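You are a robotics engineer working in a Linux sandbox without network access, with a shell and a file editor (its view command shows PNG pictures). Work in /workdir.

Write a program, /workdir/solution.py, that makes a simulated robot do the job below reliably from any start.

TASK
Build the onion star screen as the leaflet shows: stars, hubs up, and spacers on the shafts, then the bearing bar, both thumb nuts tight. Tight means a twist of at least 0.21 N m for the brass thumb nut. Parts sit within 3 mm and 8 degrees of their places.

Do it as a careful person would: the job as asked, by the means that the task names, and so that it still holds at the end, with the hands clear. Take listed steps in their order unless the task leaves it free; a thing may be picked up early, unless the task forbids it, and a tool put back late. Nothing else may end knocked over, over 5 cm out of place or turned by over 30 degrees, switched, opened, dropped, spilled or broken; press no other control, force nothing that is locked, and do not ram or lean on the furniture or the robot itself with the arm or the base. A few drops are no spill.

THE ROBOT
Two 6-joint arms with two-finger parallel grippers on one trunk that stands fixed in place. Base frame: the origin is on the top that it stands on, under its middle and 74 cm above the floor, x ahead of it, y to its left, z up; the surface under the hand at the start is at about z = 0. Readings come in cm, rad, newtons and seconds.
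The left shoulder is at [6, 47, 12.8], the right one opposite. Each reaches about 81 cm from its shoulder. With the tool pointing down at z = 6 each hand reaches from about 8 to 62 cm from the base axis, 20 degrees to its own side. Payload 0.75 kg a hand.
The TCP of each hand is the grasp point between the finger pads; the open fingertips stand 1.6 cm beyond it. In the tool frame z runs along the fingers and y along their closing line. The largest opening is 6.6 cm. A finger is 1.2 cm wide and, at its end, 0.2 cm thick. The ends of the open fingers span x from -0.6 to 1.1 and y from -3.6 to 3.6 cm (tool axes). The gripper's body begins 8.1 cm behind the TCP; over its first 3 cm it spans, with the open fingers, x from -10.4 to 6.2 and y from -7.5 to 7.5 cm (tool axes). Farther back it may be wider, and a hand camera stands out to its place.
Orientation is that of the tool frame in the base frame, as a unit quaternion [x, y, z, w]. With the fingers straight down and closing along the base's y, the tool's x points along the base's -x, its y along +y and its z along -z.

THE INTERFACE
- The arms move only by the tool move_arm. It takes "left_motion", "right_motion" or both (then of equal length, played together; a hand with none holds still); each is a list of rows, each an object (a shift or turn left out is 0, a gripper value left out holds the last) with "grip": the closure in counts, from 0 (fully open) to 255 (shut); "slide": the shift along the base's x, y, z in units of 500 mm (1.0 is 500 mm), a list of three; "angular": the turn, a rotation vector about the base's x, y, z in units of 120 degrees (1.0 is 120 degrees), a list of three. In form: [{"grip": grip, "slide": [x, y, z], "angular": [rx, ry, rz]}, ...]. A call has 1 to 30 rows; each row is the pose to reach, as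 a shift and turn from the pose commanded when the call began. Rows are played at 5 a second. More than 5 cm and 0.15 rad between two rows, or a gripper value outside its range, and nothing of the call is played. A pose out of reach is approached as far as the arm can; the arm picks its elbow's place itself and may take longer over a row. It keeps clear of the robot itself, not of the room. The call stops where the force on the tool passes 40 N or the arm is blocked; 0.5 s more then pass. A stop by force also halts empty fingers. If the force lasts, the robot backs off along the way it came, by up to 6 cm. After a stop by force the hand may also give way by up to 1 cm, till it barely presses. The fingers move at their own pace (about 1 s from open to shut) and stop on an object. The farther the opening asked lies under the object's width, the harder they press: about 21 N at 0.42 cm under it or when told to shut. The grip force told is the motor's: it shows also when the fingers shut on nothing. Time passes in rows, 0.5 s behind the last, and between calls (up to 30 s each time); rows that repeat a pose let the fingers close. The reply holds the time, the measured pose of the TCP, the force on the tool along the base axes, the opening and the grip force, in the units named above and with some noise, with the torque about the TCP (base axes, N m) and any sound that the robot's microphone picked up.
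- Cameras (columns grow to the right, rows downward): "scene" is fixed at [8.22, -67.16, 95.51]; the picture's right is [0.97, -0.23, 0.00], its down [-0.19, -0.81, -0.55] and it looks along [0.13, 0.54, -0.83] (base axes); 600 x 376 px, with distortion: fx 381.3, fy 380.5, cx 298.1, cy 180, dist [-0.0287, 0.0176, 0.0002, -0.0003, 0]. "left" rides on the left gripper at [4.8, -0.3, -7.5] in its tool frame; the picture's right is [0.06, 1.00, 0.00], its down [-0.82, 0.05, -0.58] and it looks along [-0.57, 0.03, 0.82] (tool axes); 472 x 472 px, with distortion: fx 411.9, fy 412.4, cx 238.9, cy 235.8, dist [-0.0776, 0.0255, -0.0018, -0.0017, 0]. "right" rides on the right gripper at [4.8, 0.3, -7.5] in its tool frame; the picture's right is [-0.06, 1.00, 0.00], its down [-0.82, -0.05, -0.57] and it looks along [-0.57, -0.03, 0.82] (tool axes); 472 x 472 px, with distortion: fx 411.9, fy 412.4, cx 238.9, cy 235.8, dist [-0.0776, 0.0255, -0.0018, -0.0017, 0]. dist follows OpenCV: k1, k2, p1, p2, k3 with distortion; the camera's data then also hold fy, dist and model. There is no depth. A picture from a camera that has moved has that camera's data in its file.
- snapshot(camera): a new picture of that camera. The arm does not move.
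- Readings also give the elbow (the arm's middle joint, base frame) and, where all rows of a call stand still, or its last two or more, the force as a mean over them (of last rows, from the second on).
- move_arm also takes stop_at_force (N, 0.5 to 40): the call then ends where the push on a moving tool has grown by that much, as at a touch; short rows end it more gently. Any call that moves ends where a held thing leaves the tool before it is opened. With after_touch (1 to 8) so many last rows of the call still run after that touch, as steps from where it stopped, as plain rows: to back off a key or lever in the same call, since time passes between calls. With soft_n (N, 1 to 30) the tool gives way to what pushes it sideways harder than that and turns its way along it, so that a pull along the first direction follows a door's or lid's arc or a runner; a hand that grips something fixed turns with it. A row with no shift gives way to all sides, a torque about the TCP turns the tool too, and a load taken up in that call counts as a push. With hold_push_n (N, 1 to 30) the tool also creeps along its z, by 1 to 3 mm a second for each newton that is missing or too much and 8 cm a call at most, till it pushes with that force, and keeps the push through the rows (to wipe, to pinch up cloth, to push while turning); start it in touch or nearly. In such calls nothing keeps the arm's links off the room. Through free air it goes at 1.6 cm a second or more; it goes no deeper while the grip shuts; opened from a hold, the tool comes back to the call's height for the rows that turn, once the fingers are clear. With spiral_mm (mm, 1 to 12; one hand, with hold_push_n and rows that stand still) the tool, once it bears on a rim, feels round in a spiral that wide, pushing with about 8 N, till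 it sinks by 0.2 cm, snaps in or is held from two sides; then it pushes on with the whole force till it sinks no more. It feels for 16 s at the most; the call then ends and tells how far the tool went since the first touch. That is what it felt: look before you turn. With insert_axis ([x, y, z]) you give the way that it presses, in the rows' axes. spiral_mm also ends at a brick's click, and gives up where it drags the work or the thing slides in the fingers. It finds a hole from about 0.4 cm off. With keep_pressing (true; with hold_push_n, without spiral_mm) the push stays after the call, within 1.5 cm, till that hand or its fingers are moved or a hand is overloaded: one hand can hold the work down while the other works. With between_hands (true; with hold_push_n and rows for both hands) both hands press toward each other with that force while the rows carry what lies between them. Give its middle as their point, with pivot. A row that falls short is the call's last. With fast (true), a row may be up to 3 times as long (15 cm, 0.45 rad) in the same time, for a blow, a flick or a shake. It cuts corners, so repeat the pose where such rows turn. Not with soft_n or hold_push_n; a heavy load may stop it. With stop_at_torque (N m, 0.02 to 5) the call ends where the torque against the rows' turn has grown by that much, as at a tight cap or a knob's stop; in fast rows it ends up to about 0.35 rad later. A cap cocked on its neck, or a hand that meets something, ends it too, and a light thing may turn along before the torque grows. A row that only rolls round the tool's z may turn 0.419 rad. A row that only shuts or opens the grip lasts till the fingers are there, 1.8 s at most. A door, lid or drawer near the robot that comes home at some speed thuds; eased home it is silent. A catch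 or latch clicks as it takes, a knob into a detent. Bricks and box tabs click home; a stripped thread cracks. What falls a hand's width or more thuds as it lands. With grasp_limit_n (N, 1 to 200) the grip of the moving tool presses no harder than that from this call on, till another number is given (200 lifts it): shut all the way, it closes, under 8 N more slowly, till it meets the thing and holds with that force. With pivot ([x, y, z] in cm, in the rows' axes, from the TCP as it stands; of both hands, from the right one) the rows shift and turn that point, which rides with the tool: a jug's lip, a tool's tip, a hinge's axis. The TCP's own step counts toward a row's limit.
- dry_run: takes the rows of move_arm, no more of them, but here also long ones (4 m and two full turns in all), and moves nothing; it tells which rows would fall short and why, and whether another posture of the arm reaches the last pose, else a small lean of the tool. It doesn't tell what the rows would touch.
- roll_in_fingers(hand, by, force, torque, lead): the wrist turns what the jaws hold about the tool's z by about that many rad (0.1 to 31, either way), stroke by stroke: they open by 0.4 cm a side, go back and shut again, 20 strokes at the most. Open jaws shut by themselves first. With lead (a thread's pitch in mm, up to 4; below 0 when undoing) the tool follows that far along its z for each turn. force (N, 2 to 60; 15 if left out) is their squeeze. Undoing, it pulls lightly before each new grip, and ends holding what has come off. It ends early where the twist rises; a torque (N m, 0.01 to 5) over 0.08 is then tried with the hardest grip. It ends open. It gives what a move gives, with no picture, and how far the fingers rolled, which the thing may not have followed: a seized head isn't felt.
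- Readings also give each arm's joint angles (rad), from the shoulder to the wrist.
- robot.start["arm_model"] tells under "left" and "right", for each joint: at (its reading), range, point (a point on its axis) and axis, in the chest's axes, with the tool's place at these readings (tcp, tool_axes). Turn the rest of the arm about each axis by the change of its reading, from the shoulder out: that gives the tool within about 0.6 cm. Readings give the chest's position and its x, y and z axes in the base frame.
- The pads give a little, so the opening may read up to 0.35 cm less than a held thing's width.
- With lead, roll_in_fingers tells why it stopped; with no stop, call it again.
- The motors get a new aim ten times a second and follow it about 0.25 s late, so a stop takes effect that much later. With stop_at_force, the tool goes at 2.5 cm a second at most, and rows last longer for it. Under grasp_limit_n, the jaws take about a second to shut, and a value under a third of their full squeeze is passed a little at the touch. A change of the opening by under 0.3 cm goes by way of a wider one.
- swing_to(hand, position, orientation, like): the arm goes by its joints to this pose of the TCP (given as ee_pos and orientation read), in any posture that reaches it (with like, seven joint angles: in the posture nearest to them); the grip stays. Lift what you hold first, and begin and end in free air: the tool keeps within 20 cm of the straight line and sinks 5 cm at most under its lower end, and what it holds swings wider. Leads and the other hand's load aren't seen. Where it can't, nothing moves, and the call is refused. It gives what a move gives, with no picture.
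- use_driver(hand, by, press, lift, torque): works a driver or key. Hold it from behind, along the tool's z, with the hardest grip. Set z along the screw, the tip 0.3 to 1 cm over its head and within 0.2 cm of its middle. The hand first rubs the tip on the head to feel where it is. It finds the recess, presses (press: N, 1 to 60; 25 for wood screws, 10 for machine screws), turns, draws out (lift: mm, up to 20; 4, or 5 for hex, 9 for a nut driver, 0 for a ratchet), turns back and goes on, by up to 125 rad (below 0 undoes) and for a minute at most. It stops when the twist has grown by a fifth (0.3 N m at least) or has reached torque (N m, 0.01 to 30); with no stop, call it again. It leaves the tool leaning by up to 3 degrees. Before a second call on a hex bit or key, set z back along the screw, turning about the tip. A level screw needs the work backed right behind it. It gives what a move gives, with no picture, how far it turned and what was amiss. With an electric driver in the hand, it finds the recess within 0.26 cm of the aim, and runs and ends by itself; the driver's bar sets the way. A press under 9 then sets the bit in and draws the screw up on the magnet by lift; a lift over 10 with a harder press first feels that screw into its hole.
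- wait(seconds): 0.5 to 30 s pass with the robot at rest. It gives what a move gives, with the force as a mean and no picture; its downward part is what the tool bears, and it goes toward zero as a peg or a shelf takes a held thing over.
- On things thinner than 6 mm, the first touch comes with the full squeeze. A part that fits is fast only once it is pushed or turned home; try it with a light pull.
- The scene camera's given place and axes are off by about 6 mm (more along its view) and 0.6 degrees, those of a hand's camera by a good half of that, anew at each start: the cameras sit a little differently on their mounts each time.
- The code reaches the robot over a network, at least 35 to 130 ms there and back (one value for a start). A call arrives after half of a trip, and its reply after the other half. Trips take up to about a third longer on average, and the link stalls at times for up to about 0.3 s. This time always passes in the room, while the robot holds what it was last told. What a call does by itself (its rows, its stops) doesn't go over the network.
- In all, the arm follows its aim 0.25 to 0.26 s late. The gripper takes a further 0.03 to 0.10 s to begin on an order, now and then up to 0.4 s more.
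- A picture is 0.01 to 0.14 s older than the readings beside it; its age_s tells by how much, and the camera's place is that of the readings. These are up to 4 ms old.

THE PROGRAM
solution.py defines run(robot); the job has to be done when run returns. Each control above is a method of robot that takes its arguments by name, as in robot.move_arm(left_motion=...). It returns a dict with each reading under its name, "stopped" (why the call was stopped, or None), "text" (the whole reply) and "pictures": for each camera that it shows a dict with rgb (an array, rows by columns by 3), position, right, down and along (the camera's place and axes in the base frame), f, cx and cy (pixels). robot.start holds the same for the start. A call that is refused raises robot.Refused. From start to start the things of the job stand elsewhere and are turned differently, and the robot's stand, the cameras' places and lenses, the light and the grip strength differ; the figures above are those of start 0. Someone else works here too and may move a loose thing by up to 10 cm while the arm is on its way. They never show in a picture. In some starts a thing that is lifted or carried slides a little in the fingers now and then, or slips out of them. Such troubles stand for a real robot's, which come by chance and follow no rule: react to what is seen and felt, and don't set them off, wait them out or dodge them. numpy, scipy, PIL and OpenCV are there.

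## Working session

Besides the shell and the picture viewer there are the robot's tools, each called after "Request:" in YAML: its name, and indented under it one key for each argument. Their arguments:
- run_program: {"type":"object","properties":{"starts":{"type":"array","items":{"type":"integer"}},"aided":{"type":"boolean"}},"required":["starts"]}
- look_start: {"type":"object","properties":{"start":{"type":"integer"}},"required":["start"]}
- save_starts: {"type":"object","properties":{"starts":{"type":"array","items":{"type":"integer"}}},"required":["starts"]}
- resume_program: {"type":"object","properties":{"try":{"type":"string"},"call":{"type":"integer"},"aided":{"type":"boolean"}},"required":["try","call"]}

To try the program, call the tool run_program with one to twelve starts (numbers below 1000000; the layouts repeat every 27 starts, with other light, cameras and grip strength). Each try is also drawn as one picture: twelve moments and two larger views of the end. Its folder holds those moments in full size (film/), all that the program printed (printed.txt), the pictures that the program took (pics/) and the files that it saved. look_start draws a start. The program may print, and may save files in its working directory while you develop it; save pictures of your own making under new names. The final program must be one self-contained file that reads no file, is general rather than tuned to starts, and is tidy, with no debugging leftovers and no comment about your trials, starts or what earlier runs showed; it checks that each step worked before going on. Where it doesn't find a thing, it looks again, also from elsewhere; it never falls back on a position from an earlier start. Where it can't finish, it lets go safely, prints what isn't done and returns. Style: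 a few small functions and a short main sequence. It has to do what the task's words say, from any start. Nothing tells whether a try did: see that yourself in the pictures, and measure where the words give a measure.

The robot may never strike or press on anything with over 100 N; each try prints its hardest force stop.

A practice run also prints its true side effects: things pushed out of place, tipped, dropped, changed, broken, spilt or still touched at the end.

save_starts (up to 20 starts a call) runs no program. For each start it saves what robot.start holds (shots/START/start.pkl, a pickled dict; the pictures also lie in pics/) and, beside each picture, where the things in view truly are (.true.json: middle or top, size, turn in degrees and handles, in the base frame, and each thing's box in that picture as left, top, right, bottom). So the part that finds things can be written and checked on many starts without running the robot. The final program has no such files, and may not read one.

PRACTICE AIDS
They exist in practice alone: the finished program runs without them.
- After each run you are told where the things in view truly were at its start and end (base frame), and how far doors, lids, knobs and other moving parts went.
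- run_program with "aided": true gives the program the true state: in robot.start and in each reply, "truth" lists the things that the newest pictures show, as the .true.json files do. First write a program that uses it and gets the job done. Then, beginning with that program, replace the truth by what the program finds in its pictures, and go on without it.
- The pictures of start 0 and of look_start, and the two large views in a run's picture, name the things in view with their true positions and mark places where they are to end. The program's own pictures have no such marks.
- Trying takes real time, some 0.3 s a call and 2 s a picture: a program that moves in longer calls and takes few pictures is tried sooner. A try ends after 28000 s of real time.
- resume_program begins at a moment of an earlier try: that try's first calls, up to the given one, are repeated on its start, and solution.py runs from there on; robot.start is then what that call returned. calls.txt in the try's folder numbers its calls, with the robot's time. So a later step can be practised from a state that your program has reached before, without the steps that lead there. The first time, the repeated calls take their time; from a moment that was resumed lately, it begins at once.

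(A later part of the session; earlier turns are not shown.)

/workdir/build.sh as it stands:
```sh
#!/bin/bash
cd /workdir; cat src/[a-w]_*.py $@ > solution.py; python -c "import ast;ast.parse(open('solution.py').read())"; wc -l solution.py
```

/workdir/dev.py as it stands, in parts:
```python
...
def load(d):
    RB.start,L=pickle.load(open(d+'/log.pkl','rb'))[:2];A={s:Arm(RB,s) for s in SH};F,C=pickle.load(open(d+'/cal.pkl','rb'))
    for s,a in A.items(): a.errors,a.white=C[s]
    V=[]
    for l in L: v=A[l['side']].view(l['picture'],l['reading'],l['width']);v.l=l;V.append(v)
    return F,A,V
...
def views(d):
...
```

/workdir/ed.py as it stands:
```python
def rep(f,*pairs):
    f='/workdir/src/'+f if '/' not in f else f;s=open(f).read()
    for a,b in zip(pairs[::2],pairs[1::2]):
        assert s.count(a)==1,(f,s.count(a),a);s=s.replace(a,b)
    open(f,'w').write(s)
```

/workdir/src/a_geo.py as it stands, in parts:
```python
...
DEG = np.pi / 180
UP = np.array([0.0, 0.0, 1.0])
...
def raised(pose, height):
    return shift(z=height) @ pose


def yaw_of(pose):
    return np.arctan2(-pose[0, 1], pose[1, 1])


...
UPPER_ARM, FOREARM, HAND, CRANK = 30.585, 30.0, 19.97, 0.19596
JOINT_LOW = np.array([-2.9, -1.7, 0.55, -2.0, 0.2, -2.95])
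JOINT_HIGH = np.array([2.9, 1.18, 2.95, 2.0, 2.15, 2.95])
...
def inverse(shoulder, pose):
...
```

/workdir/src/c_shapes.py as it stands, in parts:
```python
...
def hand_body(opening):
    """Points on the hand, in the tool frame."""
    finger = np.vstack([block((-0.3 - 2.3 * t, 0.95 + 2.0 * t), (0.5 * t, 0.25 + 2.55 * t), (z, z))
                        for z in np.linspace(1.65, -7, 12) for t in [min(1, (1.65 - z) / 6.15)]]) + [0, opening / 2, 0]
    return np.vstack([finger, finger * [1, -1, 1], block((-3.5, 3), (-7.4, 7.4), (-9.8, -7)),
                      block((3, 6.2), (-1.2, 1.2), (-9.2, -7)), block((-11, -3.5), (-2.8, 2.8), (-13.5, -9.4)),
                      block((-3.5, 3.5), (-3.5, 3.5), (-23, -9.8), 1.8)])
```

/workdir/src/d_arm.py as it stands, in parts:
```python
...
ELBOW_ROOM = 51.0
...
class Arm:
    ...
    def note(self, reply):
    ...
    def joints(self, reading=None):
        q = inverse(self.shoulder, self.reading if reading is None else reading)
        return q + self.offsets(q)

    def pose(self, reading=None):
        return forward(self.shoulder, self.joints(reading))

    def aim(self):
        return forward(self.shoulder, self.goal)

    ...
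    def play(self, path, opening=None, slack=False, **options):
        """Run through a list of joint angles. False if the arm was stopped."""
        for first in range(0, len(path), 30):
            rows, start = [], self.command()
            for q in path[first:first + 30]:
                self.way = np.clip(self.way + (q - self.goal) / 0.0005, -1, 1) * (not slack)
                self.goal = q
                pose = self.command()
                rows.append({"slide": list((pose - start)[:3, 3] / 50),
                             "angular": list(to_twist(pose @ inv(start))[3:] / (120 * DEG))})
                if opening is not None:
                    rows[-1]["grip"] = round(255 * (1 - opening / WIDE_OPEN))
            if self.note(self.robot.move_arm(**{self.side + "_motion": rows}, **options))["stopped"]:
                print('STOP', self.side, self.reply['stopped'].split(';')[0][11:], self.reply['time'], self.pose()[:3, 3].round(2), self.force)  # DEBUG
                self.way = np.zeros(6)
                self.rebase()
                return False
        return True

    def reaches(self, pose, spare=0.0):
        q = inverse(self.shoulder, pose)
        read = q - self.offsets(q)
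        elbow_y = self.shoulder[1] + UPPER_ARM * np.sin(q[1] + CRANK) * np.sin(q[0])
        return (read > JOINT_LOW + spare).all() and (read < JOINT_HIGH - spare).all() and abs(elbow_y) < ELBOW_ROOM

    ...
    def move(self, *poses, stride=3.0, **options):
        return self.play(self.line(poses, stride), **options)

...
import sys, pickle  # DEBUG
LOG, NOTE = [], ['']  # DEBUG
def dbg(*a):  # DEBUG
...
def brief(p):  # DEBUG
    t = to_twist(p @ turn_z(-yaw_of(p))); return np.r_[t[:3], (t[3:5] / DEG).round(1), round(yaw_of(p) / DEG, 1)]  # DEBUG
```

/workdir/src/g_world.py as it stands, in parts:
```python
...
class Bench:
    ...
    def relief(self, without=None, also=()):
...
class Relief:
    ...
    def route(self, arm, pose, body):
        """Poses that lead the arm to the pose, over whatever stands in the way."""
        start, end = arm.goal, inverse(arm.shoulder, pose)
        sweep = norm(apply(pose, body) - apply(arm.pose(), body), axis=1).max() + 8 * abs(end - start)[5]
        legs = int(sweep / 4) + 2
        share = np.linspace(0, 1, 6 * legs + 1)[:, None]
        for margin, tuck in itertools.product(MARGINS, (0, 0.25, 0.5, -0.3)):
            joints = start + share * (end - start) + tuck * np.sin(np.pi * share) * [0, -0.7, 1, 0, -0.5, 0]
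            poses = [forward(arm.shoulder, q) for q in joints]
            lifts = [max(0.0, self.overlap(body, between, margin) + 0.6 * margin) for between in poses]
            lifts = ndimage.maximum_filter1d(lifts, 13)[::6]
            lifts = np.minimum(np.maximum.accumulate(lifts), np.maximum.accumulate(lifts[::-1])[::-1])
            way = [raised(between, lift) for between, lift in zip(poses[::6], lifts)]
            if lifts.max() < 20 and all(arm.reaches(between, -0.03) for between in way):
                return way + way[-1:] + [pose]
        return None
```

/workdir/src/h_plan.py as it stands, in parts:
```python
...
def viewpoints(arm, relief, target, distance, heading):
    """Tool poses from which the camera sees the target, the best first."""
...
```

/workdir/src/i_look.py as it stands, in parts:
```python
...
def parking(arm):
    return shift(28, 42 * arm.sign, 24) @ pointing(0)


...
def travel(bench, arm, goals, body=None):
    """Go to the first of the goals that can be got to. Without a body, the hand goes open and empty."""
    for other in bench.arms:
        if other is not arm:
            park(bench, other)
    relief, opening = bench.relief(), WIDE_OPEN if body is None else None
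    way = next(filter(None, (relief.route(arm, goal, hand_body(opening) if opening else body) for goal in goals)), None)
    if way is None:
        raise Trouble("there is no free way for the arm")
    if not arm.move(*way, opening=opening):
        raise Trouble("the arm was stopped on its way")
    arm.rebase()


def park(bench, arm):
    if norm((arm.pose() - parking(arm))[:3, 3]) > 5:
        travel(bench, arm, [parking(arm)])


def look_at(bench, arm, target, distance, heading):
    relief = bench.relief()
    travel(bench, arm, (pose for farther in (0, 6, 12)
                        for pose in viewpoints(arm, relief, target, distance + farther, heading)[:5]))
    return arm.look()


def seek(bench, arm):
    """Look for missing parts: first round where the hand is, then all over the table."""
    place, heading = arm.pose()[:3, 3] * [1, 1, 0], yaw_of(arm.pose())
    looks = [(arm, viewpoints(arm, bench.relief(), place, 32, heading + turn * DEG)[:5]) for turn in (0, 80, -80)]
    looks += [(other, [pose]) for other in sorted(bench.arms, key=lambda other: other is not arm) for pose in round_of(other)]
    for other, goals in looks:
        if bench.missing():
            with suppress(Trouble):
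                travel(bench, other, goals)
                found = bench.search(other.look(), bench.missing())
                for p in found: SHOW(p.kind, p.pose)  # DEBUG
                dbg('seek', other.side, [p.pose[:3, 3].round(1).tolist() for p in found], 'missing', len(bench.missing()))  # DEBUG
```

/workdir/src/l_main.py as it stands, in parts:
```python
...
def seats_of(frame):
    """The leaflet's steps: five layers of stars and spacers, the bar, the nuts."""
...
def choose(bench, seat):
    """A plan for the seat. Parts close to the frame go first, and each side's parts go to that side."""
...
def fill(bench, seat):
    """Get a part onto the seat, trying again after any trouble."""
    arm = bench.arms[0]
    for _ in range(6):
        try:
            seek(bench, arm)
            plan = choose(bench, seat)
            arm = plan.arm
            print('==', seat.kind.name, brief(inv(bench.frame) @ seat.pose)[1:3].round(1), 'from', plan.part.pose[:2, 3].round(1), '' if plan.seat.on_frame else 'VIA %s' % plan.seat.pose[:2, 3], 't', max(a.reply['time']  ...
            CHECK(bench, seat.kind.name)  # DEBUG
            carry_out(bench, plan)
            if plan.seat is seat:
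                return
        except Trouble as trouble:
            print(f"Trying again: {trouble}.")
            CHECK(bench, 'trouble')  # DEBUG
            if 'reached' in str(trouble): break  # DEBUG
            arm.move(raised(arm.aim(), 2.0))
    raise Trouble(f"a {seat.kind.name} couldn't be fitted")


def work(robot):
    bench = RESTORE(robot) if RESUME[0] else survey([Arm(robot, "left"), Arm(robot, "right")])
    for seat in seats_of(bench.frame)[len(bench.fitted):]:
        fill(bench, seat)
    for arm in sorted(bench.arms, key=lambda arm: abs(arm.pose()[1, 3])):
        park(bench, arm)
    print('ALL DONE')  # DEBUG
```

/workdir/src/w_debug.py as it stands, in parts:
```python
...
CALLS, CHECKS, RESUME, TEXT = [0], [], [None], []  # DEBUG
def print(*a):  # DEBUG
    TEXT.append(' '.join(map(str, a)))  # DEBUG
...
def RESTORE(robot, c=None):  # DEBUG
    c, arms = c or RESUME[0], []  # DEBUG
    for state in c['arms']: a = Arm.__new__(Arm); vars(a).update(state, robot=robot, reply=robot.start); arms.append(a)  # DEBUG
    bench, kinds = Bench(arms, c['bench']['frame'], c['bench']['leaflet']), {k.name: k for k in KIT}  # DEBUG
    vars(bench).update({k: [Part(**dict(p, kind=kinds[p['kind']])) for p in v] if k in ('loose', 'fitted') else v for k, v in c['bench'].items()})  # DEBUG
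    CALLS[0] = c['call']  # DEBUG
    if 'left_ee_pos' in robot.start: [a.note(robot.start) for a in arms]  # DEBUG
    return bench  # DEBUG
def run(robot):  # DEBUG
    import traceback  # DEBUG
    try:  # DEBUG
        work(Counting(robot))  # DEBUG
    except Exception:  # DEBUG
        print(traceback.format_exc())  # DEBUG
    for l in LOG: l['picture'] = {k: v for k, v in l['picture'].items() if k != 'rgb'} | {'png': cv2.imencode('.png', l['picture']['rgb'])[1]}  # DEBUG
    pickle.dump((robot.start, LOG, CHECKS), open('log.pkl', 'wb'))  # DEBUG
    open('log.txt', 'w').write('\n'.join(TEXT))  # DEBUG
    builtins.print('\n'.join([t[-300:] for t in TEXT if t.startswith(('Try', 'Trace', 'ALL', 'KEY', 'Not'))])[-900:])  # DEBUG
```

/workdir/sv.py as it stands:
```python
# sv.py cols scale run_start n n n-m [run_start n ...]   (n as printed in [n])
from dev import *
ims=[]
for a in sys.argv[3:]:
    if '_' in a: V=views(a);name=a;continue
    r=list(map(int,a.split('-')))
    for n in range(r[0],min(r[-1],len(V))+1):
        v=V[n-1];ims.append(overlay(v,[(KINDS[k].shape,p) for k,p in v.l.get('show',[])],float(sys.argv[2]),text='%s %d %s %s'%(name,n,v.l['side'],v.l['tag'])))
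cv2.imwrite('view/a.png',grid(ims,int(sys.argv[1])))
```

Request:
run_program:
  starts: [0,1,5,12]

```text
start 0: the program ran to its end; ended at 495 s after 276 calls; force stops 0; side effects: none; picture: runs/020_start0/film.png
truly, at the start (base frame, cm): cleaning star middle [13.8, 24.6, 1.1], turned 81.0 degrees; hex spacer middle [38.9, -20.4, 1.1], turned 113.0 degrees; cleaning star middle [9.7, -13.1, 1.1], turned 162.0 degrees; hex spacer middle [23.1, -5.9, 1.1], turned 88.0 degrees; cleaning star middle [30.4, 19.3, 1.1], turned -176.0 degrees; hex spacer middle [42.6, -12.5, 1.1], turned -20.0 degrees; cleaning star middle [47.2, -47.1, 1.1], turned -90.0 degrees; hex spacer middle [48.2, -11.1, 1.1], turned -115.0 degrees; cleaning star middle [14.0, 4.1, 1.1], turned 159.0 degrees; hex spacer middle [57.5, 27.0, 1.1], turned -88.0 degrees; cleaning star middle [35.0, -45.3, 1.1], turned -33.0 degrees; hex spacer middle [47.2, -29.2, 1.1], turned 58.0 degrees; cleaning star middle [27.0, -28.5, 1.1], turned 58.0 degrees; hex spacer middle [39.3, -1.6, 1.1], turned -29.0 degrees; cleaning star middle [32.9, 34.0, 1.1], turned 151.0 degrees; bearing bar middle [48.8, 21.7, 1.8], turned -90.0 degrees
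truly, at the end (base frame, cm): cleaning star middle [13.8, 24.6, 1.1], turned 81.0 degrees; cleaning star middle [9.7, -13.1, 1.1], turned 162.0 degrees; cleaning star middle [32.5, -6.0, 5.1], turned 150.0 degrees; hex spacer middle [42.6, -12.5, 1.1], turned -20.0 degrees; cleaning star middle [32.5, -11.9, 2.9], turned -30.0 degrees; hex spacer middle [32.5, -6.0, 7.3], turned -90.0 degrees; cleaning star middle [14.0, 4.1, 1.1], turned 159.0 degrees; hex spacer middle [57.5, 27.0, 1.1], turned -88.0 degrees; cleaning star middle [35.0, -45.3, 1.1], turned -33.0 degrees; hex spacer middle [47.2, -29.2, 1.1], turned 58.0 degrees; cleaning star middle [32.5, -11.9, 7.3], turned 89.0 degrees; hex spacer middle [32.5, -0.1, 5.1], turned 29.0 degrees; cleaning star middle [32.5, -0.1, 2.9], turned 90.0 degrees; bearing bar middle [48.8, 21.7, 1.8], turned -90.0 degrees; brass thumb nut middle [41.5, 4.6, 0.8], turned 112.0 degrees; brass thumb nut middle [24.2, -41.6, 0.8], turned 107.0 degrees
EY stops so far 1 487.3
Trying again: there is no free way for the arm.
KEY the left upper arm leant on something, up to 41 N  490.1
KEY hardest press of base, trunk or arm so far 42 N 490.1
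KEY stops so far 1 490.1
Trying again: there is no free way for the arm.
KEY the left upper arm leant on something, up to 28 N  492.4
KEY hardest press of base, trunk or arm so far 42 N 492.4
KEY stops so far 1 492.4
Trying again: there is no free way for the arm.
KEY the left upper arm leant on something, up to 39 N  494.9
KEY hardest press of base, trunk or arm so far 42 N 494.9
KEY stops so far 1 494.9
    work(Counting(robot))  # DEBUG
    ~~~~^^^^^^^^^^^^^^^^^
  File "solution.py", line 1292, in work
    fill(bench, seat)
    ~~~~^^^^^^^^^^^^^
  File "solution.py", line 1286, in fill
    raise Trouble(f"a {seat.kind.name} couldn't be fitted")
<run_path>.Trouble: a orange star couldn't be fitted

start 1: the program ran to its end; ended at 1174 s after 670 calls; force stops 0; side effects: none; picture: runs/020_start1/film.png
truly, at the start (base frame, cm): cleaning star middle [20.0, 41.5, 1.1], turned -28.0 degrees; hex spacer middle [23.1, -3.3, 1.1], turned 95.0 degrees; cleaning star middle [54.7, -31.7, 1.1], turned 148.0 degrees; hex spacer middle [40.2, -3.2, 1.1], turned 166.0 degrees; cleaning star middle [38.5, 24.5, 1.1], turned 46.0 degrees; hex spacer middle [16.5, -9.1, 1.1], turned 78.0 degrees; cleaning star middle [33.9, -35.6, 1.1], turned 119.0 degrees; hex spacer middle [40.9, 6.0, 1.1], turned 24.0 degrees; cleaning star middle [18.4, 19.9, 1.1], turned -140.0 degrees; hex spacer middle [28.9, 19.2, 1.1], turned 79.0 degrees; cleaning star middle [8.3, -20.5, 1.1], turned 147.0 degrees; hex spacer middle [42.5, 13.4, 1.1], turned -97.0 degrees; cleaning star middle [37.3, -17.9, 1.1], turned -104.0 degrees; hex spacer middle [47.7, -16.2, 1.1], turned -137.0 degrees; cleaning star middle [34.3, 38.6, 1.1], turned -7.0 degrees; bearing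 bar middle [49.2, 28.8, 1.8], turned -92.0 degrees
truly, at the end (base frame, cm): cleaning star middle [32.5, 9.9, 2.9], turned -90.0 degrees; hex spacer middle [32.5, 4.0, 7.3], turned 90.0 degrees; cleaning star middle [32.5, -1.9, 7.3], turned -150.0 degrees; hex spacer middle [32.5, -1.9, 5.1], turned 30.0 degrees; cleaning star middle [32.5, 4.0, 5.1], turned 30.0 degrees; cleaning star middle [32.5, -1.9, 2.9], turned 150.0 degrees; hex spacer middle [32.5, 4.0, 2.9], turned -30.0 degrees; cleaning star middle [32.5, 9.9, 11.6], turned -150.0 degrees; hex spacer middle [32.5, 9.9, 5.1], turned 150.0 degrees; cleaning star middle [32.5, 4.0, 9.4], turned 90.0 degrees; hex spacer middle [32.5, 9.9, 9.4], turned -149.0 degrees; cleaning star middle [32.5, -1.9, 11.6], turned -89.0 degrees; hex spacer middle [32.5, -1.9, 9.4], turned -90.0 degrees; cleaning star middle [32.5, 9.9, 7.3], turned -90.0 degrees; bearing bar middle [32.4, 4.1, 13.4], turned -90.0 degrees; brass thumb nut middle [32.5, -7.8, 14.6], turned -161.0 degrees
KEY heard thud 900.9
Trying again: the thumb nut isn't on its stud.
Trying again: no thumb nut can be reached.
n
    work(Counting(robot))  # DEBUG
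    ~~~~^^^^^^^^^^^^^^^^^
  File "solution.py", line 1292, in work
    fill(bench, seat)
    ~~~~^^^^^^^^^^^^^
  File "solution.py", line 1286, in fill
    raise Trouble(f"a {seat.kind.name} couldn't be fitted")
<run_path>.Trouble: a thumb nut couldn't be fitted

start 5: the program ran to its end; ended at 525 s after 299 calls; force stops 0; side effects: none; picture: runs/020_start5/film.png
truly, at the start (base frame, cm): cleaning star middle [23.7, 36.9, 1.1], turned 174.0 degrees; hex spacer middle [39.2, -3.4, 1.1], turned 90.0 degrees; cleaning star middle [13.3, -5.2, 1.1], turned 161.0 degrees; hex spacer middle [49.5, 8.5, 1.1], turned -29.0 degrees; cleaning star middle [41.8, 26.0, 1.1], turned -76.0 degrees; hex spacer middle [47.3, -9.4, 1.1], turned 150.0 degrees; cleaning star middle [39.1, -39.0, 1.1], turned 147.0 degrees; hex spacer middle [18.4, -16.2, 1.1], turned 44.0 degrees; cleaning star middle [19.8, 20.3, 1.1], turned -75.0 degrees; hex spacer middle [41.7, 13.2, 1.1], turned 48.0 degrees; cleaning star middle [10.1, -30.2, 1.1], turned -109.0 degrees; hex spacer middle [20.1, 5.5, 1.1], turned 151.0 degrees; cleaning star middle [36.7, -24.2, 1.1], turned 98.0 degrees; hex spacer middle [20.2, -24.8, 1.1], turned -27.0 degrees; cleaning star middle [36.3, 42.9, 1.1], turned -35.0 degrees; bearing bar middle [54.8, 30.9, 1.8], turned -85.0 degrees
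truly, at the end (base frame, cm): cleaning star middle [32.5, 9.9, 7.3], turned 150.0 degrees; hex spacer middle [32.5, 4.0, 2.9], turned 30.0 degrees; cleaning star middle [13.3, -5.2, 1.1], turned 161.0 degrees; hex spacer middle [32.5, 9.9, 5.1], turned -30.0 degrees; cleaning star middle [32.5, 4.0, 5.1], turned -90.0 degrees; hex spacer middle [47.3, -9.4, 1.1], turned 150.0 degrees; cleaning star middle [32.5, -1.9, 2.9], turned -150.0 degrees; hex spacer middle [18.4, -16.2, 1.1], turned 44.0 degrees; cleaning star middle [19.8, 20.3, 1.1], turned -75.0 degrees; hex spacer middle [32.5, -1.9, 5.1], turned 30.0 degrees; cleaning star middle [10.1, -30.2, 1.1], turned -109.0 degrees; hex spacer middle [32.5, 4.0, 7.3], turned 150.0 degrees; cleaning star middle [32.5, -1.9, 7.3], turned 149.0 degrees; cleaning star middle [32.5, 9.9, 2.9], turned -90.0 degrees; bearing bar middle [54.8, 30.9, 1.8], turned -85.0 degrees; brass thumb nut middle [39.2, -13.9, 0.8], turned -63.0 degrees
Trying again: there is no free way for the arm.
Trying again: there is no free way for the arm.
Trying again: there is no free way for the arm.
    return _wrapfunc(a, 'clip', a_min, a_max, out=out, **kwargs)
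    return bound(*args, **kwds)
RecursionError: maximum recursion depth exceeded

start 12: the program ran to its end; ended at 1359 s after 770 calls; force stops 0; side effects: none; picture: runs/020_start12/film.png
truly, at the start (base frame, cm): cleaning star middle [20.1, 41.7, 1.1], turned 108.0 degrees; hex spacer middle [13.4, 20.6, 1.1], turned -120.0 degrees; hex spacer middle [43.6, 10.7, 1.1], turned -105.0 degrees; cleaning star middle [37.1, 22.5, 1.1], turned -61.0 degrees; hex spacer middle [19.0, 5.6, 1.1], turned 134.0 degrees; cleaning star middle [34.8, -39.0, 1.1], turned 147.0 degrees; hex spacer middle [24.8, 1.3, 1.1], turned -147.0 degrees; cleaning star middle [22.2, 27.2, 1.1], turned 83.0 degrees; cleaning star middle [8.0, -30.4, 1.1], turned -152.0 degrees; hex spacer middle [50.5, 4.7, 1.1], turned -4.0 degrees; hex spacer middle [38.5, 1.0, 1.1], turned -100.0 degrees; cleaning star middle [39.3, 42.2, 1.1], turned 44.0 degrees; bearing bar middle [49.5, 29.5, 1.8], turned -90.0 degrees; brass thumb nut middle [63.0, -25.7, 0.8], turned 73.0 degrees; wooden rest middle [49.5, 29.5, 0.7], turned -90.0 degrees
truly, at the end (base frame, cm): cleaning star middle [32.5, 9.9, 7.3], turned 91.0 degrees; cleaning star middle [32.5, -1.9, 7.3], turned -151.0 degrees; hex spacer middle [32.5, 9.9, 9.4], turned -152.0 degrees; cleaning star middle [32.5, 4.0, 5.1], turned -30.0 degrees; hex spacer middle [32.5, 4.0, 11.6], turned 150.0 degrees; cleaning star middle [32.5, -1.9, 2.9], turned -150.0 degrees; hex spacer middle [32.5, 4.0, 2.9], turned -150.0 degrees; cleaning star middle [32.5, 9.9, 11.6], turned 91.0 degrees; hex spacer middle [32.5, -1.9, 9.4], turned 90.0 degrees; cleaning star middle [32.5, 4.0, 9.4], turned 90.0 degrees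; cleaning star middle [32.5, -1.9, 11.6], turned 150.0 degrees; hex spacer middle [32.5, -1.9, 5.1], turned -150.0 degrees; cleaning star middle [32.5, 9.9, 2.9], turned -30.0 degrees; bearing bar middle [32.5, 4.1, 13.4], turned -90.0 degrees; brass thumb nut middle [32.5, -7.8, 14.6], turned -122.0 degrees; brass thumb nut middle [32.5, 15.8, 14.6], turned 137.0 degrees
Trying again: the spacer can't be taken as planned.
ALL DONE
```

```bash
cd /workdir
echo ---0; grep -v "sink\|settle\|CHECK" runs/020_start0/log.txt | tail -n +1 | grep -B8 -A6 -m1 "STOP" | cut -c1-170; echo ---5;  grep -v "sink\|settle" runs/020_start5/log.txt | grep -B7 -A6 -m1 "Trying" | cut -c1-170; echo ---1; grep -B16 -A8 "thud" runs/020_start1/log.txt | cut -c1-170
```

```text
---0
  [79] inspect [13.47, 24.66, 0.12, 0.0, 0.1, 51.4] moved [-0.03, 0.02, -0.01] 0.76
  [79] plan left 0.89 heading -28.57 tilt 8.0
Trying again: there is no free way for the arm.
== orange star [5.9 6.2] from [13.5 24.7]  t 482.2
Trying again: there is no free way for the arm.
KEY the left upper arm leant on something, up to 42 N  485.0
KEY hardest press of base, trunk or arm so far 42 N 485.0
KEY stops so far 1 485.0
STOP left row 2 (left hand): the arm was blocked (upper arm on something outside) 485.0 [11.06 25.11 13.93] [-0.1  1.   1.2]
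== orange star [5.9 6.2] from [13.5 24.7]  t 485.0
Trying again: there is no free way for the arm.
KEY the left upper arm leant on something, up to 27 N  487.3
KEY hardest press of base, trunk or arm so far 42 N 487.3
KEY stops so far 1 487.3
== orange star [5.9 6.2] from [13.5 24.7]  t 487.3
---5
  [81] hold [0.02, -0.05, -0.07, -0.3, 0.1, -0.4] sup 0.85 w 2.89 25.2
  [82] hold [-0.01, -0.0, 0.01, -0.1, 0.0, -0.0] sup 0.84 w 2.89 25.4
  [83] hold [-0.0, 0.0, 0.01, 0.0, -0.1, 0.1] sup 0.82 w 2.89 24.9
  [83] fall 0.0 heading -89.26
  [84] seated [-0.01, 0.06, 0.06, -0.1, 0.3, -0.5] 0.78
== spacer [-5.9  8.4] from [ 20.1 -24.7]  t 520.7
CHECK 9 spacer call 296
Trying again: there is no free way for the arm.
CHECK 10 trouble call 296
== spacer [-5.9  8.4] from [ 20.1 -24.7]  t 522.4
CHECK 11 spacer call 297
Trying again: there is no free way for the arm.
CHECK 12 trouble call 297
== spacer [-5.9  8.4] from [ 20.1 -24.7]  t 523.8
---1
  [130] seated [-0.04, 0.08, 0.0, 0.1, -0.3, 0.0] 0.9
== thumb nut [-11.8  13.8] from [ 44.3 -26.3]  t 845.2
CHECK 16 thumb nut call 505
  [131] inspect [44.13, -26.28, -0.02, 0.0, 0.0, 1.6] moved [-0.13, -0.02, 0.16] 0.93
  [131] plan right 0.5 heading 31.56 tilt 0.0
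  [131] settle 6 [[0.1, 0.1, 0.02]]
  [132] pre [0.01, -0.04, 0.06, -0.0, 0.0, 0.1] 0.98
  [132] down [0.05, 0.04, 0.02] [0.2, 0.7, 3.4]
  [133] hold [0.02, -0.04, -0.39, 0.2, -3.9, 17.1] sup 0.98 w 2.69 28.7
  [134] hold [-0.0, 0.01, 0.01, 0.3, 0.0, 0.1] sup 0.95 w 2.69 29.2
  [134] settle 2 [[-0.05, 0.02, -0.12], [-0.06, 0.01, -0.11]]
  [135] hold [0.0, -0.0, -0.0, -0.1, 0.0, -0.1] sup 0.91 w 2.69 28.2
  [135] sink 14.67 [-0.05, 0.0, -0.1, 0.4, -0.2, 0.3] [5.2, 8.3, -0.5] 1.4
  [135] sink 14.37 [-0.05, 0.0, 0.21, 0.4, -0.2, 0.3] [6.0, 9.9, 1.5] 1.4
  [136] settle 2 [[-0.03, -0.05, -0.08]]
  [136] nut [-0.03, 0.06, 0.73, -0.3, -0.1, 6.6] 0.96 w 2.7
KEY heard thud 900.9
Trying again: the thumb nut isn't on its stud.
CHECK 17 trouble call 539
  [138] seek right [] missing 1
  [139] seek right [] missing 1
  [140] seek right [] missing 1
  [141] seek right [[19.7, -4.2, -0.4]] missing 0
== thumb nut [-11.8  13.8] from [23.7  2. ] VIA [ 40. -34.] t 932.6
CHECK 18 thumb nut call 550
```

```bash
cd /workdir && grep -A200 "== bearing" runs/020_start12/log.txt | grep -v "settle\|CHECK" | cut -c1-130 | head -62
```

```text
== bearing bar [ 0. 13.] from [49.1 29.3]  t 801.2
  [122] inspect [49.04, 29.42, 1.36, 0.3, -0.0, -0.5] moved [-0.07, 0.11, 0.11] 0.69
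  [122] plan left 1.37 heading -90.47 tilt 15.0
  [123] pre [0.0, -0.05, -0.14, -0.2, -0.0, 0.1] 0.92
  [123] down [-0.1, 0.06, -0.17] [1.8, -1.3, 3.2]
  [124] hold [0.01, -0.11, -0.05, -0.1, -0.2, 0.0] sup 0.92 w 3.97 30.4
  [125] hold [-0.0, -0.0, 0.01, -0.3, -1.1, -0.1] sup 0.81 w 3.97 29.8
  [126] hold [0.01, 0.01, -0.01, 0.4, -0.3, -0.0] sup 0.82 w 3.97 29.7
  [126] sink 14.47 [0.05, 0.03, 0.47, -0.4, -0.2, 0.1] [0.2, -1.0, 0.8] 2.0
  [126] sink 13.94 [0.04, 0.05, 0.29, -0.4, -0.2, 0.1] [0.1, -0.6, 2.4] 2.0
  [126] sink 13.4 [0.09, -0.01, 0.39, -0.4, -0.2, 0.2] [1.1, -0.7, 2.0] 2.0
  [126] sink 12.87 [0.04, 0.07, 0.31, -0.4, -0.1, 0.2] [0.5, -1.7, 1.1] 2.0
  [127] seated [0.06, 0.04, -0.04, 0.2, -0.1, 0.3] 0.74
== thumb nut [-11.8  13.8] from [ 40.3 -20.5]  t 838.0
  [128] inspect [40.31, -20.44, -0.19, 0.0, 0.0, 12.3] moved [0.02, 0.02, 0.02] 0.91
  [128] plan right 0.5 heading 32.33 tilt 0.0
  [129] pre [-0.02, -0.01, 0.01, 0.0, 0.1, -0.2] 0.97
  [129] down [-0.26, -0.11, 0.0] [0.8, 2.4, 3.0]
  [130] hold [-0.01, 0.01, 0.01, 0.1, -0.1, 1.7] sup 0.92 w 2.7 29.8
  [131] hold [-0.0, -0.0, 0.0, -0.1, 0.0, 0.0] sup 0.94 w 2.7 30.5
  [132] hold [0.0, 0.0, -0.0, -0.0, 0.0, -0.0] sup 0.89 w 2.7 30.3
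  [132] sink 14.67 [-0.06, -0.01, -0.0, -0.1, 0.3, 0.2] [2.0, 4.1, 3.3] 2.0
  [132] sink 14.37 [-0.04, 0.01, 0.13, -0.1, 0.2, 0.2] [1.4, 1.5, 3.2] 2.0
  [133] nut [-0.08, 0.0, 0.61, 0.2, 0.0, 6.0] 0.94 w 2.7
  [134] nut [-0.01, -0.05, 0.54, -0.1, 0.0, 0.0] 0.94 w 2.7
  [135] nut [-0.02, -0.01, 0.46, -0.0, -0.0, -4.6] 0.94 w 2.7
  [136] nut [-0.05, 0.0, 0.33, 0.1, -0.0, 10.1] 0.94 w 2.7
  [137] nut [-0.04, -0.0, 0.28, 0.1, 0.0, 5.3] 0.95 w 2.7
  [138] nut [-0.05, -0.03, 0.18, -0.2, 0.2, 0.9] 0.95 w 2.7
  [139] nut [-0.01, -0.04, 0.15, 0.2, -0.1, -5.1] 0.93 w 2.7
  [140] nut [-0.04, -0.0, 0.06, -0.1, -0.0, 9.6] 0.95 w 2.7
  [141] nut [-0.04, -0.01, -0.03, -0.0, -0.0, 4.4] 0.95 w 2.7
STOP right row 26 (right hand): the torque grew by the amount asked 1032.9 [32.32 -8.16 15.49] [3.1 5.5 3. ]
  [142] nut [-0.03, -0.03, -0.12, -0.1, 0.2, -4.6] 0.95 w 2.88
  [143] nut [-0.04, -0.01, -0.11, -0.2, 0.1, 14.6] 0.95 w 2.91
  [144] nut [-0.07, -0.03, -0.1, -0.2, 0.2, -4.6] 0.93 w 2.91
  [145] nut [-0.04, -0.02, -0.1, -0.0, 0.1, -2.9] 0.94 w 2.88
  [146] nut [-0.05, -0.02, -0.13, -0.1, 0.1, 3.3] 0.96 w 2.88
  [147] nut [-0.05, -0.01, -0.12, -0.0, 0.1, 3.1] 0.92 w 2.82
STOP right row 6 (right hand): the torque grew by the amount asked 1088.5 [32.02 -7.99 15.5 ] [4.2 7.  6.7]
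  [148] nut [-0.04, -0.02, -0.1, -0.0, 0.2, 0.1] 0.94 w 2.7
STOP right row 4 (right hand): the torque grew by the amount asked 1095.5 [32.14 -7.92 15.51] [4.3 6.9 4.8]
== thumb nut [11.8 13.8] from [ 62.6 -26. ] VIA [12. 20.] t 1098.2
  [149] inspect [62.4, -26.0, -0.26, 0.1, 0.0, 12.3] moved [-0.18, 0.01, -0.0] 0.84
  [149] plan right 1.33 heading 22.34 tilt 32.0
  [150] pre [-0.05, -0.0, 0.03, 0.2, 0.2, 0.2] 0.95
  [150] down [0.03, -0.08, 0.12] [1.2, 0.6, 3.1]
  [151] hold [0.02, -0.2, -0.01, 0.3, 0.1, -0.1] sup 0.97 w 2.88 29.5
== thumb nut [11.8 13.8] from [12. 20.]  t 1134.0
  [152] inspect [11.95, 19.84, -0.09, -0.0, -0.0, 0.4] moved [-0.05, -0.16, -0.09] 0.85
  [152] plan left 0.51 heading -69.6 tilt 0.0
  [153] pre [0.02, 0.02, 0.03, 0.0, 0.0, 0.1] 0.96
  [153] down [0.04, -0.05, 0.15] [-0.1, -0.5, 3.4]
  [154] hold [0.01, 0.07, 0.01, -0.5, -0.9, 12.1] sup 0.97 w 2.7 30.0
  [155] hold [-0.0, 0.0, 0.0, 0.1, -0.1, -0.0] sup 0.89 w 2.7 30.4
  [156] hold [0.0, -0.0, 0.0, -0.0, 0.0, 0.1] sup 0.9 w 2.7 29.6
  [156] sink 14.67 [0.0, 0.11, -0.05, 0.2, -0.2, -0.5] [1.2, -2.1, 2.2] 2.2
  [156] sink 14.37 [0.03, 0.03, 0.01, 0.1, -0.3, -0.5] [1.8, -1.4, 4.8] 2.2
  [157] nut [-0.02, 0.08, 0.59, -0.5, 0.4, -1.3] 0.93 w 2.7
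  [158] nut [-0.02, 0.08, 0.52, -0.5, 0.3, 13.9] 0.92 w 2.7
  [159] nut [-0.01, 0.07, 0.47, -0.7, 0.2, 8.9] 0.89 w 2.7
  [160] nut [-0.02, 0.07, 0.37, -0.6, 0.5, 4.1] 0.93 w 2.7
```

```bash
cd /workdir && export OMP_NUM_THREADS=1; python sv.py 4 0.8 20_1 135-137 141; sed -n 522,540p runs/020_start1/calls.txt | tr '\n' ';'; grep -A100 "CHECK 18" runs/020_start1/log.txt | grep "==\|seek\|Try" | head -12; grep -h "seated \[" runs/020_*/log.txt | awk '{print $5,$NF}' | tr '\n' ';'; grep -c WIGGLED runs/020_*/log.txt; grep -h " hold " runs/020_*/log.txt | tr -d '[],' | awk 'function a(x){return x<0?-x:x} a($3)>.25||a($4)>.3||a($5)>.2||a($6)>2||a($7)>2||a($8)>3||$10<.7'
```

```text
522 875.0 s move_arm;523 875.0 s snapshot;524 876.7 s move_arm;525 878.3 s move_arm;526 878.3 s snapshot;527 879.7 s move_arm;528 880.7 s move_arm;529 884.1 s move_arm;530 885.7 s move_arm;531 888.4 s move_arm;532 888.4 s snapshot;533 890.1 s move_arm;534 891.6 s move_arm;535 893.0 s move_arm;536 899.4 s move_arm;537 900.9 s move_arm;538 903.5 s move_arm;539 903.5 s snapshot;540 904.5 s move_arm;== thumb nut [-11.8  13.8] from [ 40. -34.]  t 970.1
Trying again: no thumb nut can be reached.
-0.12, 0.52;0.01, 0.86;0.04, 0.87;-0.13, 0.78;-0.16, 0.88;-0.01, 0.82;-0.16, 0.94;0.05, 0.83;-0.11, 0.57;0.02, 0.88;0.03, 0.89;-0.12, 0.76;-0.12, 0.83;-0.04, 0.84;-0.09, 0.85;-0.03, 0.83;-0.0, 0.77;-0.13, 0.89;-0.16, 0.88;-0.11, 0.83;-0.13, 0.79;-0.04, 0.83;0.08, 0.84;0.0, 0.9;-0.15, 0.52;0.01, 0.88;0.01, 0.86;-0.1, 0.75;-0.17, 0.78;-0.08, 0.82;-0.17, 0.82;-0.06, 0.83;-0.03, 0.67;-0.21, 0.9;-0.19, 0.82;-0.16, 0.83;-0.23, 0.77;-0.06, 0.82;0.06, 0.81;-0.04, 0.74;-0.1, 0.55;0.03, 0.88;0.06, 0.88;-0.11, 0.87;-0.09, 0.77;0.01, 0.88;-0.11, 0.89;0.0, 0.83;0.06, 0.78;runs/020_start0/log.txt:0
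runs/020_start1/log.txt:0
runs/020_start12/log.txt:0
runs/020_start5/log.txt:0
  58 hold 0.01 0.02 -0.12 0.7 -2.6 -2.6 sup 0.93 w 2.82 20.7
  75 hold 0.14 0.01 -0.06 -0.1 0.2 -6.0 sup 0.9 w 2.79 29.0
  87 hold 0.02 -0.44 0.03 0.0 -0.2 -1.9 sup 0.97 w 2.81 29.1
  118 hold -0.01 0.02 -0.21 0.6 -0.2 3.0 sup 0.85 w 2.81 29.3
  125 hold 0.01 0.0 -0.26 0.1 -0.2 -0.1 sup 0.88 w 3.98 28.6
  126 hold -0.01 0.0 -0.02 0.2 2.6 0.2 sup 0.92 w 3.98 28.9
  133 hold 0.02 -0.04 -0.39 0.2 -3.9 17.1 sup 0.98 w 2.69 28.7
  144 hold 0.15 -0.03 0.02 0.5 -0.9 9.0 sup 0.99 w 2.7 29.4
  147 hold -0.04 -0.08 0.02 0.2 -0.2 16.2 sup 0.92 w 2.69 28.4
  148 hold -0.07 0.01 -0.22 0.2 4.2 0.3 sup 0.89 w 2.69 29.0
  154 hold 0.01 0.07 0.01 -0.5 -0.9 12.1 sup 0.97 w 2.7 30.0
```

View /workdir/view/a.png

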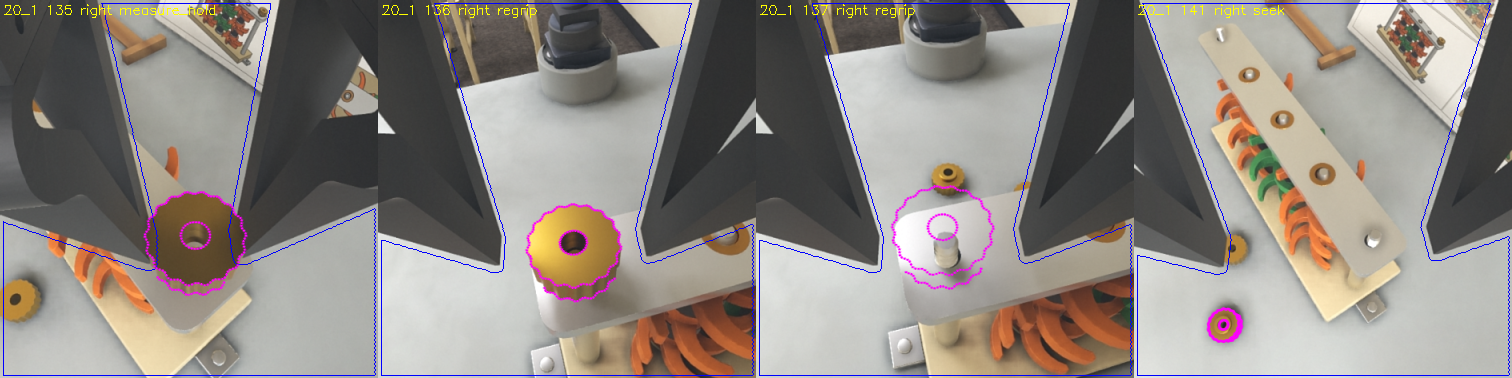

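```bash
cd /workdir && export OMP_NUM_THREADS=1; cat >> dev.py <<'E'
def state(d,i):
    d='/workdir/runs/%03d_start%s'%(int(d.split('_')[0]),d.split('_')[1])
    class R: start={}
    return RESTORE(R,pickle.load(open(d+'/log.pkl','rb'))[2][i])
E
python - <<'E'
from dev import *
for r in ('20_1','20_12'):
    V=views(r);o=[]
    for i,l in enumerate(V.log):
        if l['tag']=='regrip':
            v=V[i];o.append((inv(v.tool)@l['show'][0][1])[:3,3]-[.27,0,1.95])
    print(r);print(np.array(o).T.round(1))
for r,i in (('20_5',10),('20_0',9)):
    b=state(r,i)
    for a in b.arms:
        q=a.goal;print(r,a.side,brief(a.pose())[:3],q,a.reaches(a.aim()),a.shoulder[1] + UPPER_ARM * np.sin(q[1] + CRANK) * np.sin(q[0]),b.relief().route(a,parking(a),hand_body(6.6)) is not None)
b=state('20_5',10);p=choose(b,seats_of(b.frame)[9]);a=p.arm;print(yaw_of(p.grasp)/DEG)
for d in (17,23,29): print([inverse(a.shoulder,g) for g in viewpoints(a,b.relief(),p.part.pose[:3,3]+2.2*UP,d,yaw_of(p.grasp))][:2])
E
```

```text
20_1
[[ 0.1 -0.1  0.1 -0.1 -0.  -0.   0.   0.   0.   0.1  0.   0.1 -0.1  0. ]
 [-0.2  0.2 -0.   0.   0.1  0.2  0.2  0.1  0.2  0.1  0.2  0.1 -0.  -0. ]
 [ 1.2  0.3  0.8 -0.2 -0.3  0.1  0.2 -0.1 -0.  -0.  -0.   0.1  0.2 -0.2]]
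20_12
[[ 0.4  0.   0.1  0.  -0.1 -0.   0.1  0.   0.1 -0.2 -0.1 -0.   0.  -0.  -0.1 -0.2  0.2 -0.1 -0.1 -0.  -0.1  0.1 -0.2 -0.  -0.1 -0.1 -0.3 -0. ]
 [-0.4  0.3  0.2 -0.   0.2  0.3  0.   0.2  0.2 -0.1  0.1  0.1 -0.1 -0.   0.   0.  -0.1  0.1  0.1  0.2  0.1  0.3  0.2  0.1  0.1  0.1  0.1  0. ]
 [-0.1 -0.  -0.   0.1 -0.1 -0.2 -0.2 -0.1 -0.1  0.   0.1  0.2  0.1  0.2  0.4 -0.1  0.1 -0.1 -0.2 -0.1 -0.1 -0.1  0.  -0.2 -0.2 -0.   0.2 -0.3]]
20_5 left [23.601 18.906 19.98 ] [-1.111 -0.348  2.089  0.2    0.988 -0.406] False 51.15890642463691 False
20_5 right [ 28.087 -41.969  24.484] [ 0.221 -0.44   1.945  0.003  1.631  0.219] True -48.61923802691256 True
20_0 left [10.964 25.268 10.278] [-1.33  -0.345  2.356 -0.02   1.146 -1.267] False 51.42228072035111 False
20_0 right [ 27.937 -42.05   24.309] [ 0.233 -0.444  1.954 -0.012  1.629  0.239] True -48.73168336885578 True
62.40816440643769
[array([ 1.002, -0.276,  2.309, -0.003,  1.14 , -0.086]), array([ 1.036, -0.272,  2.305,  0.013,  1.137,  0.378])]
[array([ 1.019, -0.142,  1.981, -0.02 ,  1.595, -0.067]), array([ 0.854, -0.359,  2.187, -0.029,  1.328, -1.101])]
[array([ 1.017, -0.208,  1.849, -0.021,  1.794, -0.074]), array([ 0.971, -0.214,  1.854,  0.093,  1.78 ,  0.324])]
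```

```bash
cd /workdir && export OMP_NUM_THREADS=1; python - <<'E'
from ed import rep
rep('d_arm.py','''            if self.note(self.robot.move_arm(**{self.side + "_motion": rows}, **options))["stopped"]:
''','''            self.note(self.robot.move_arm(**{self.side + "_motion": rows}, **options))
            MOVES.append(dict(side=self.side, start=start, end=pose, goal=self.goal, way=self.way, joints=self.joints(), rows=len(rows), pic=len(LOG), tag=[sys._getframe(k).f_code.co_name for k in (1, 2, 3)], reply={k.replace(self.side + '_', ''): v for k, v in self.reply.items() if k.startswith((self.side, 'time', 'stopped'))}))  # DEBUG
            if self.reply["stopped"]:
''',"LOG, NOTE = [], ['']","LOG, NOTE, MOVES = [], [''], []",
"        return (read > JOINT_LOW + spare).all() and (read < JOINT_HIGH - spare).all() and abs(elbow_y) < ELBOW_ROOM","        return min(*(read - JOINT_LOW), *(JOINT_HIGH - read), (ELBOW_ROOM - abs(elbow_y)) / 20) > spare")
rep('w_debug.py',"LOG, CHECKS), open","LOG, CHECKS, MOVES), open")
rep('g_world.py',"all(arm.reaches(between, -0.03) for between in way)","all(arm.reaches(between, -0.04) for between in way)")
rep('i_look.py','''    for other in bench.arms:
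        if other is not arm:
            park(bench, other)
''','','''def park(bench, arm):
    if norm((arm.pose() - parking(arm))[:3, 3]) > 5:
        travel(bench, arm, [parking(arm)])
''','''def park(bench, but=None):
    for arm in bench.arms:
        if arm is not but and norm((arm.pose() - parking(arm))[:3, 3]) > 5:
            travel(bench, arm, [parking(arm)])
''','''    relief = bench.relief()
    travel(bench, arm, (pose''','''    relief = bench.relief()
    park(bench, but=arm)
    travel(bench, arm, (pose''','''                travel(bench, other, goals)
''','''                park(bench, but=other)
                travel(bench, other, goals)
''')
rep('l_main.py',"            arm.move(raised(arm.aim(), 2.0))\n","",'''    for arm in sorted(bench.arms, key=lambda arm: abs(arm.pose()[1, 3])):
        park(bench, arm)
''','''    park(bench)
''')
E
./build.sh
```

```text
1329 solution.py
```

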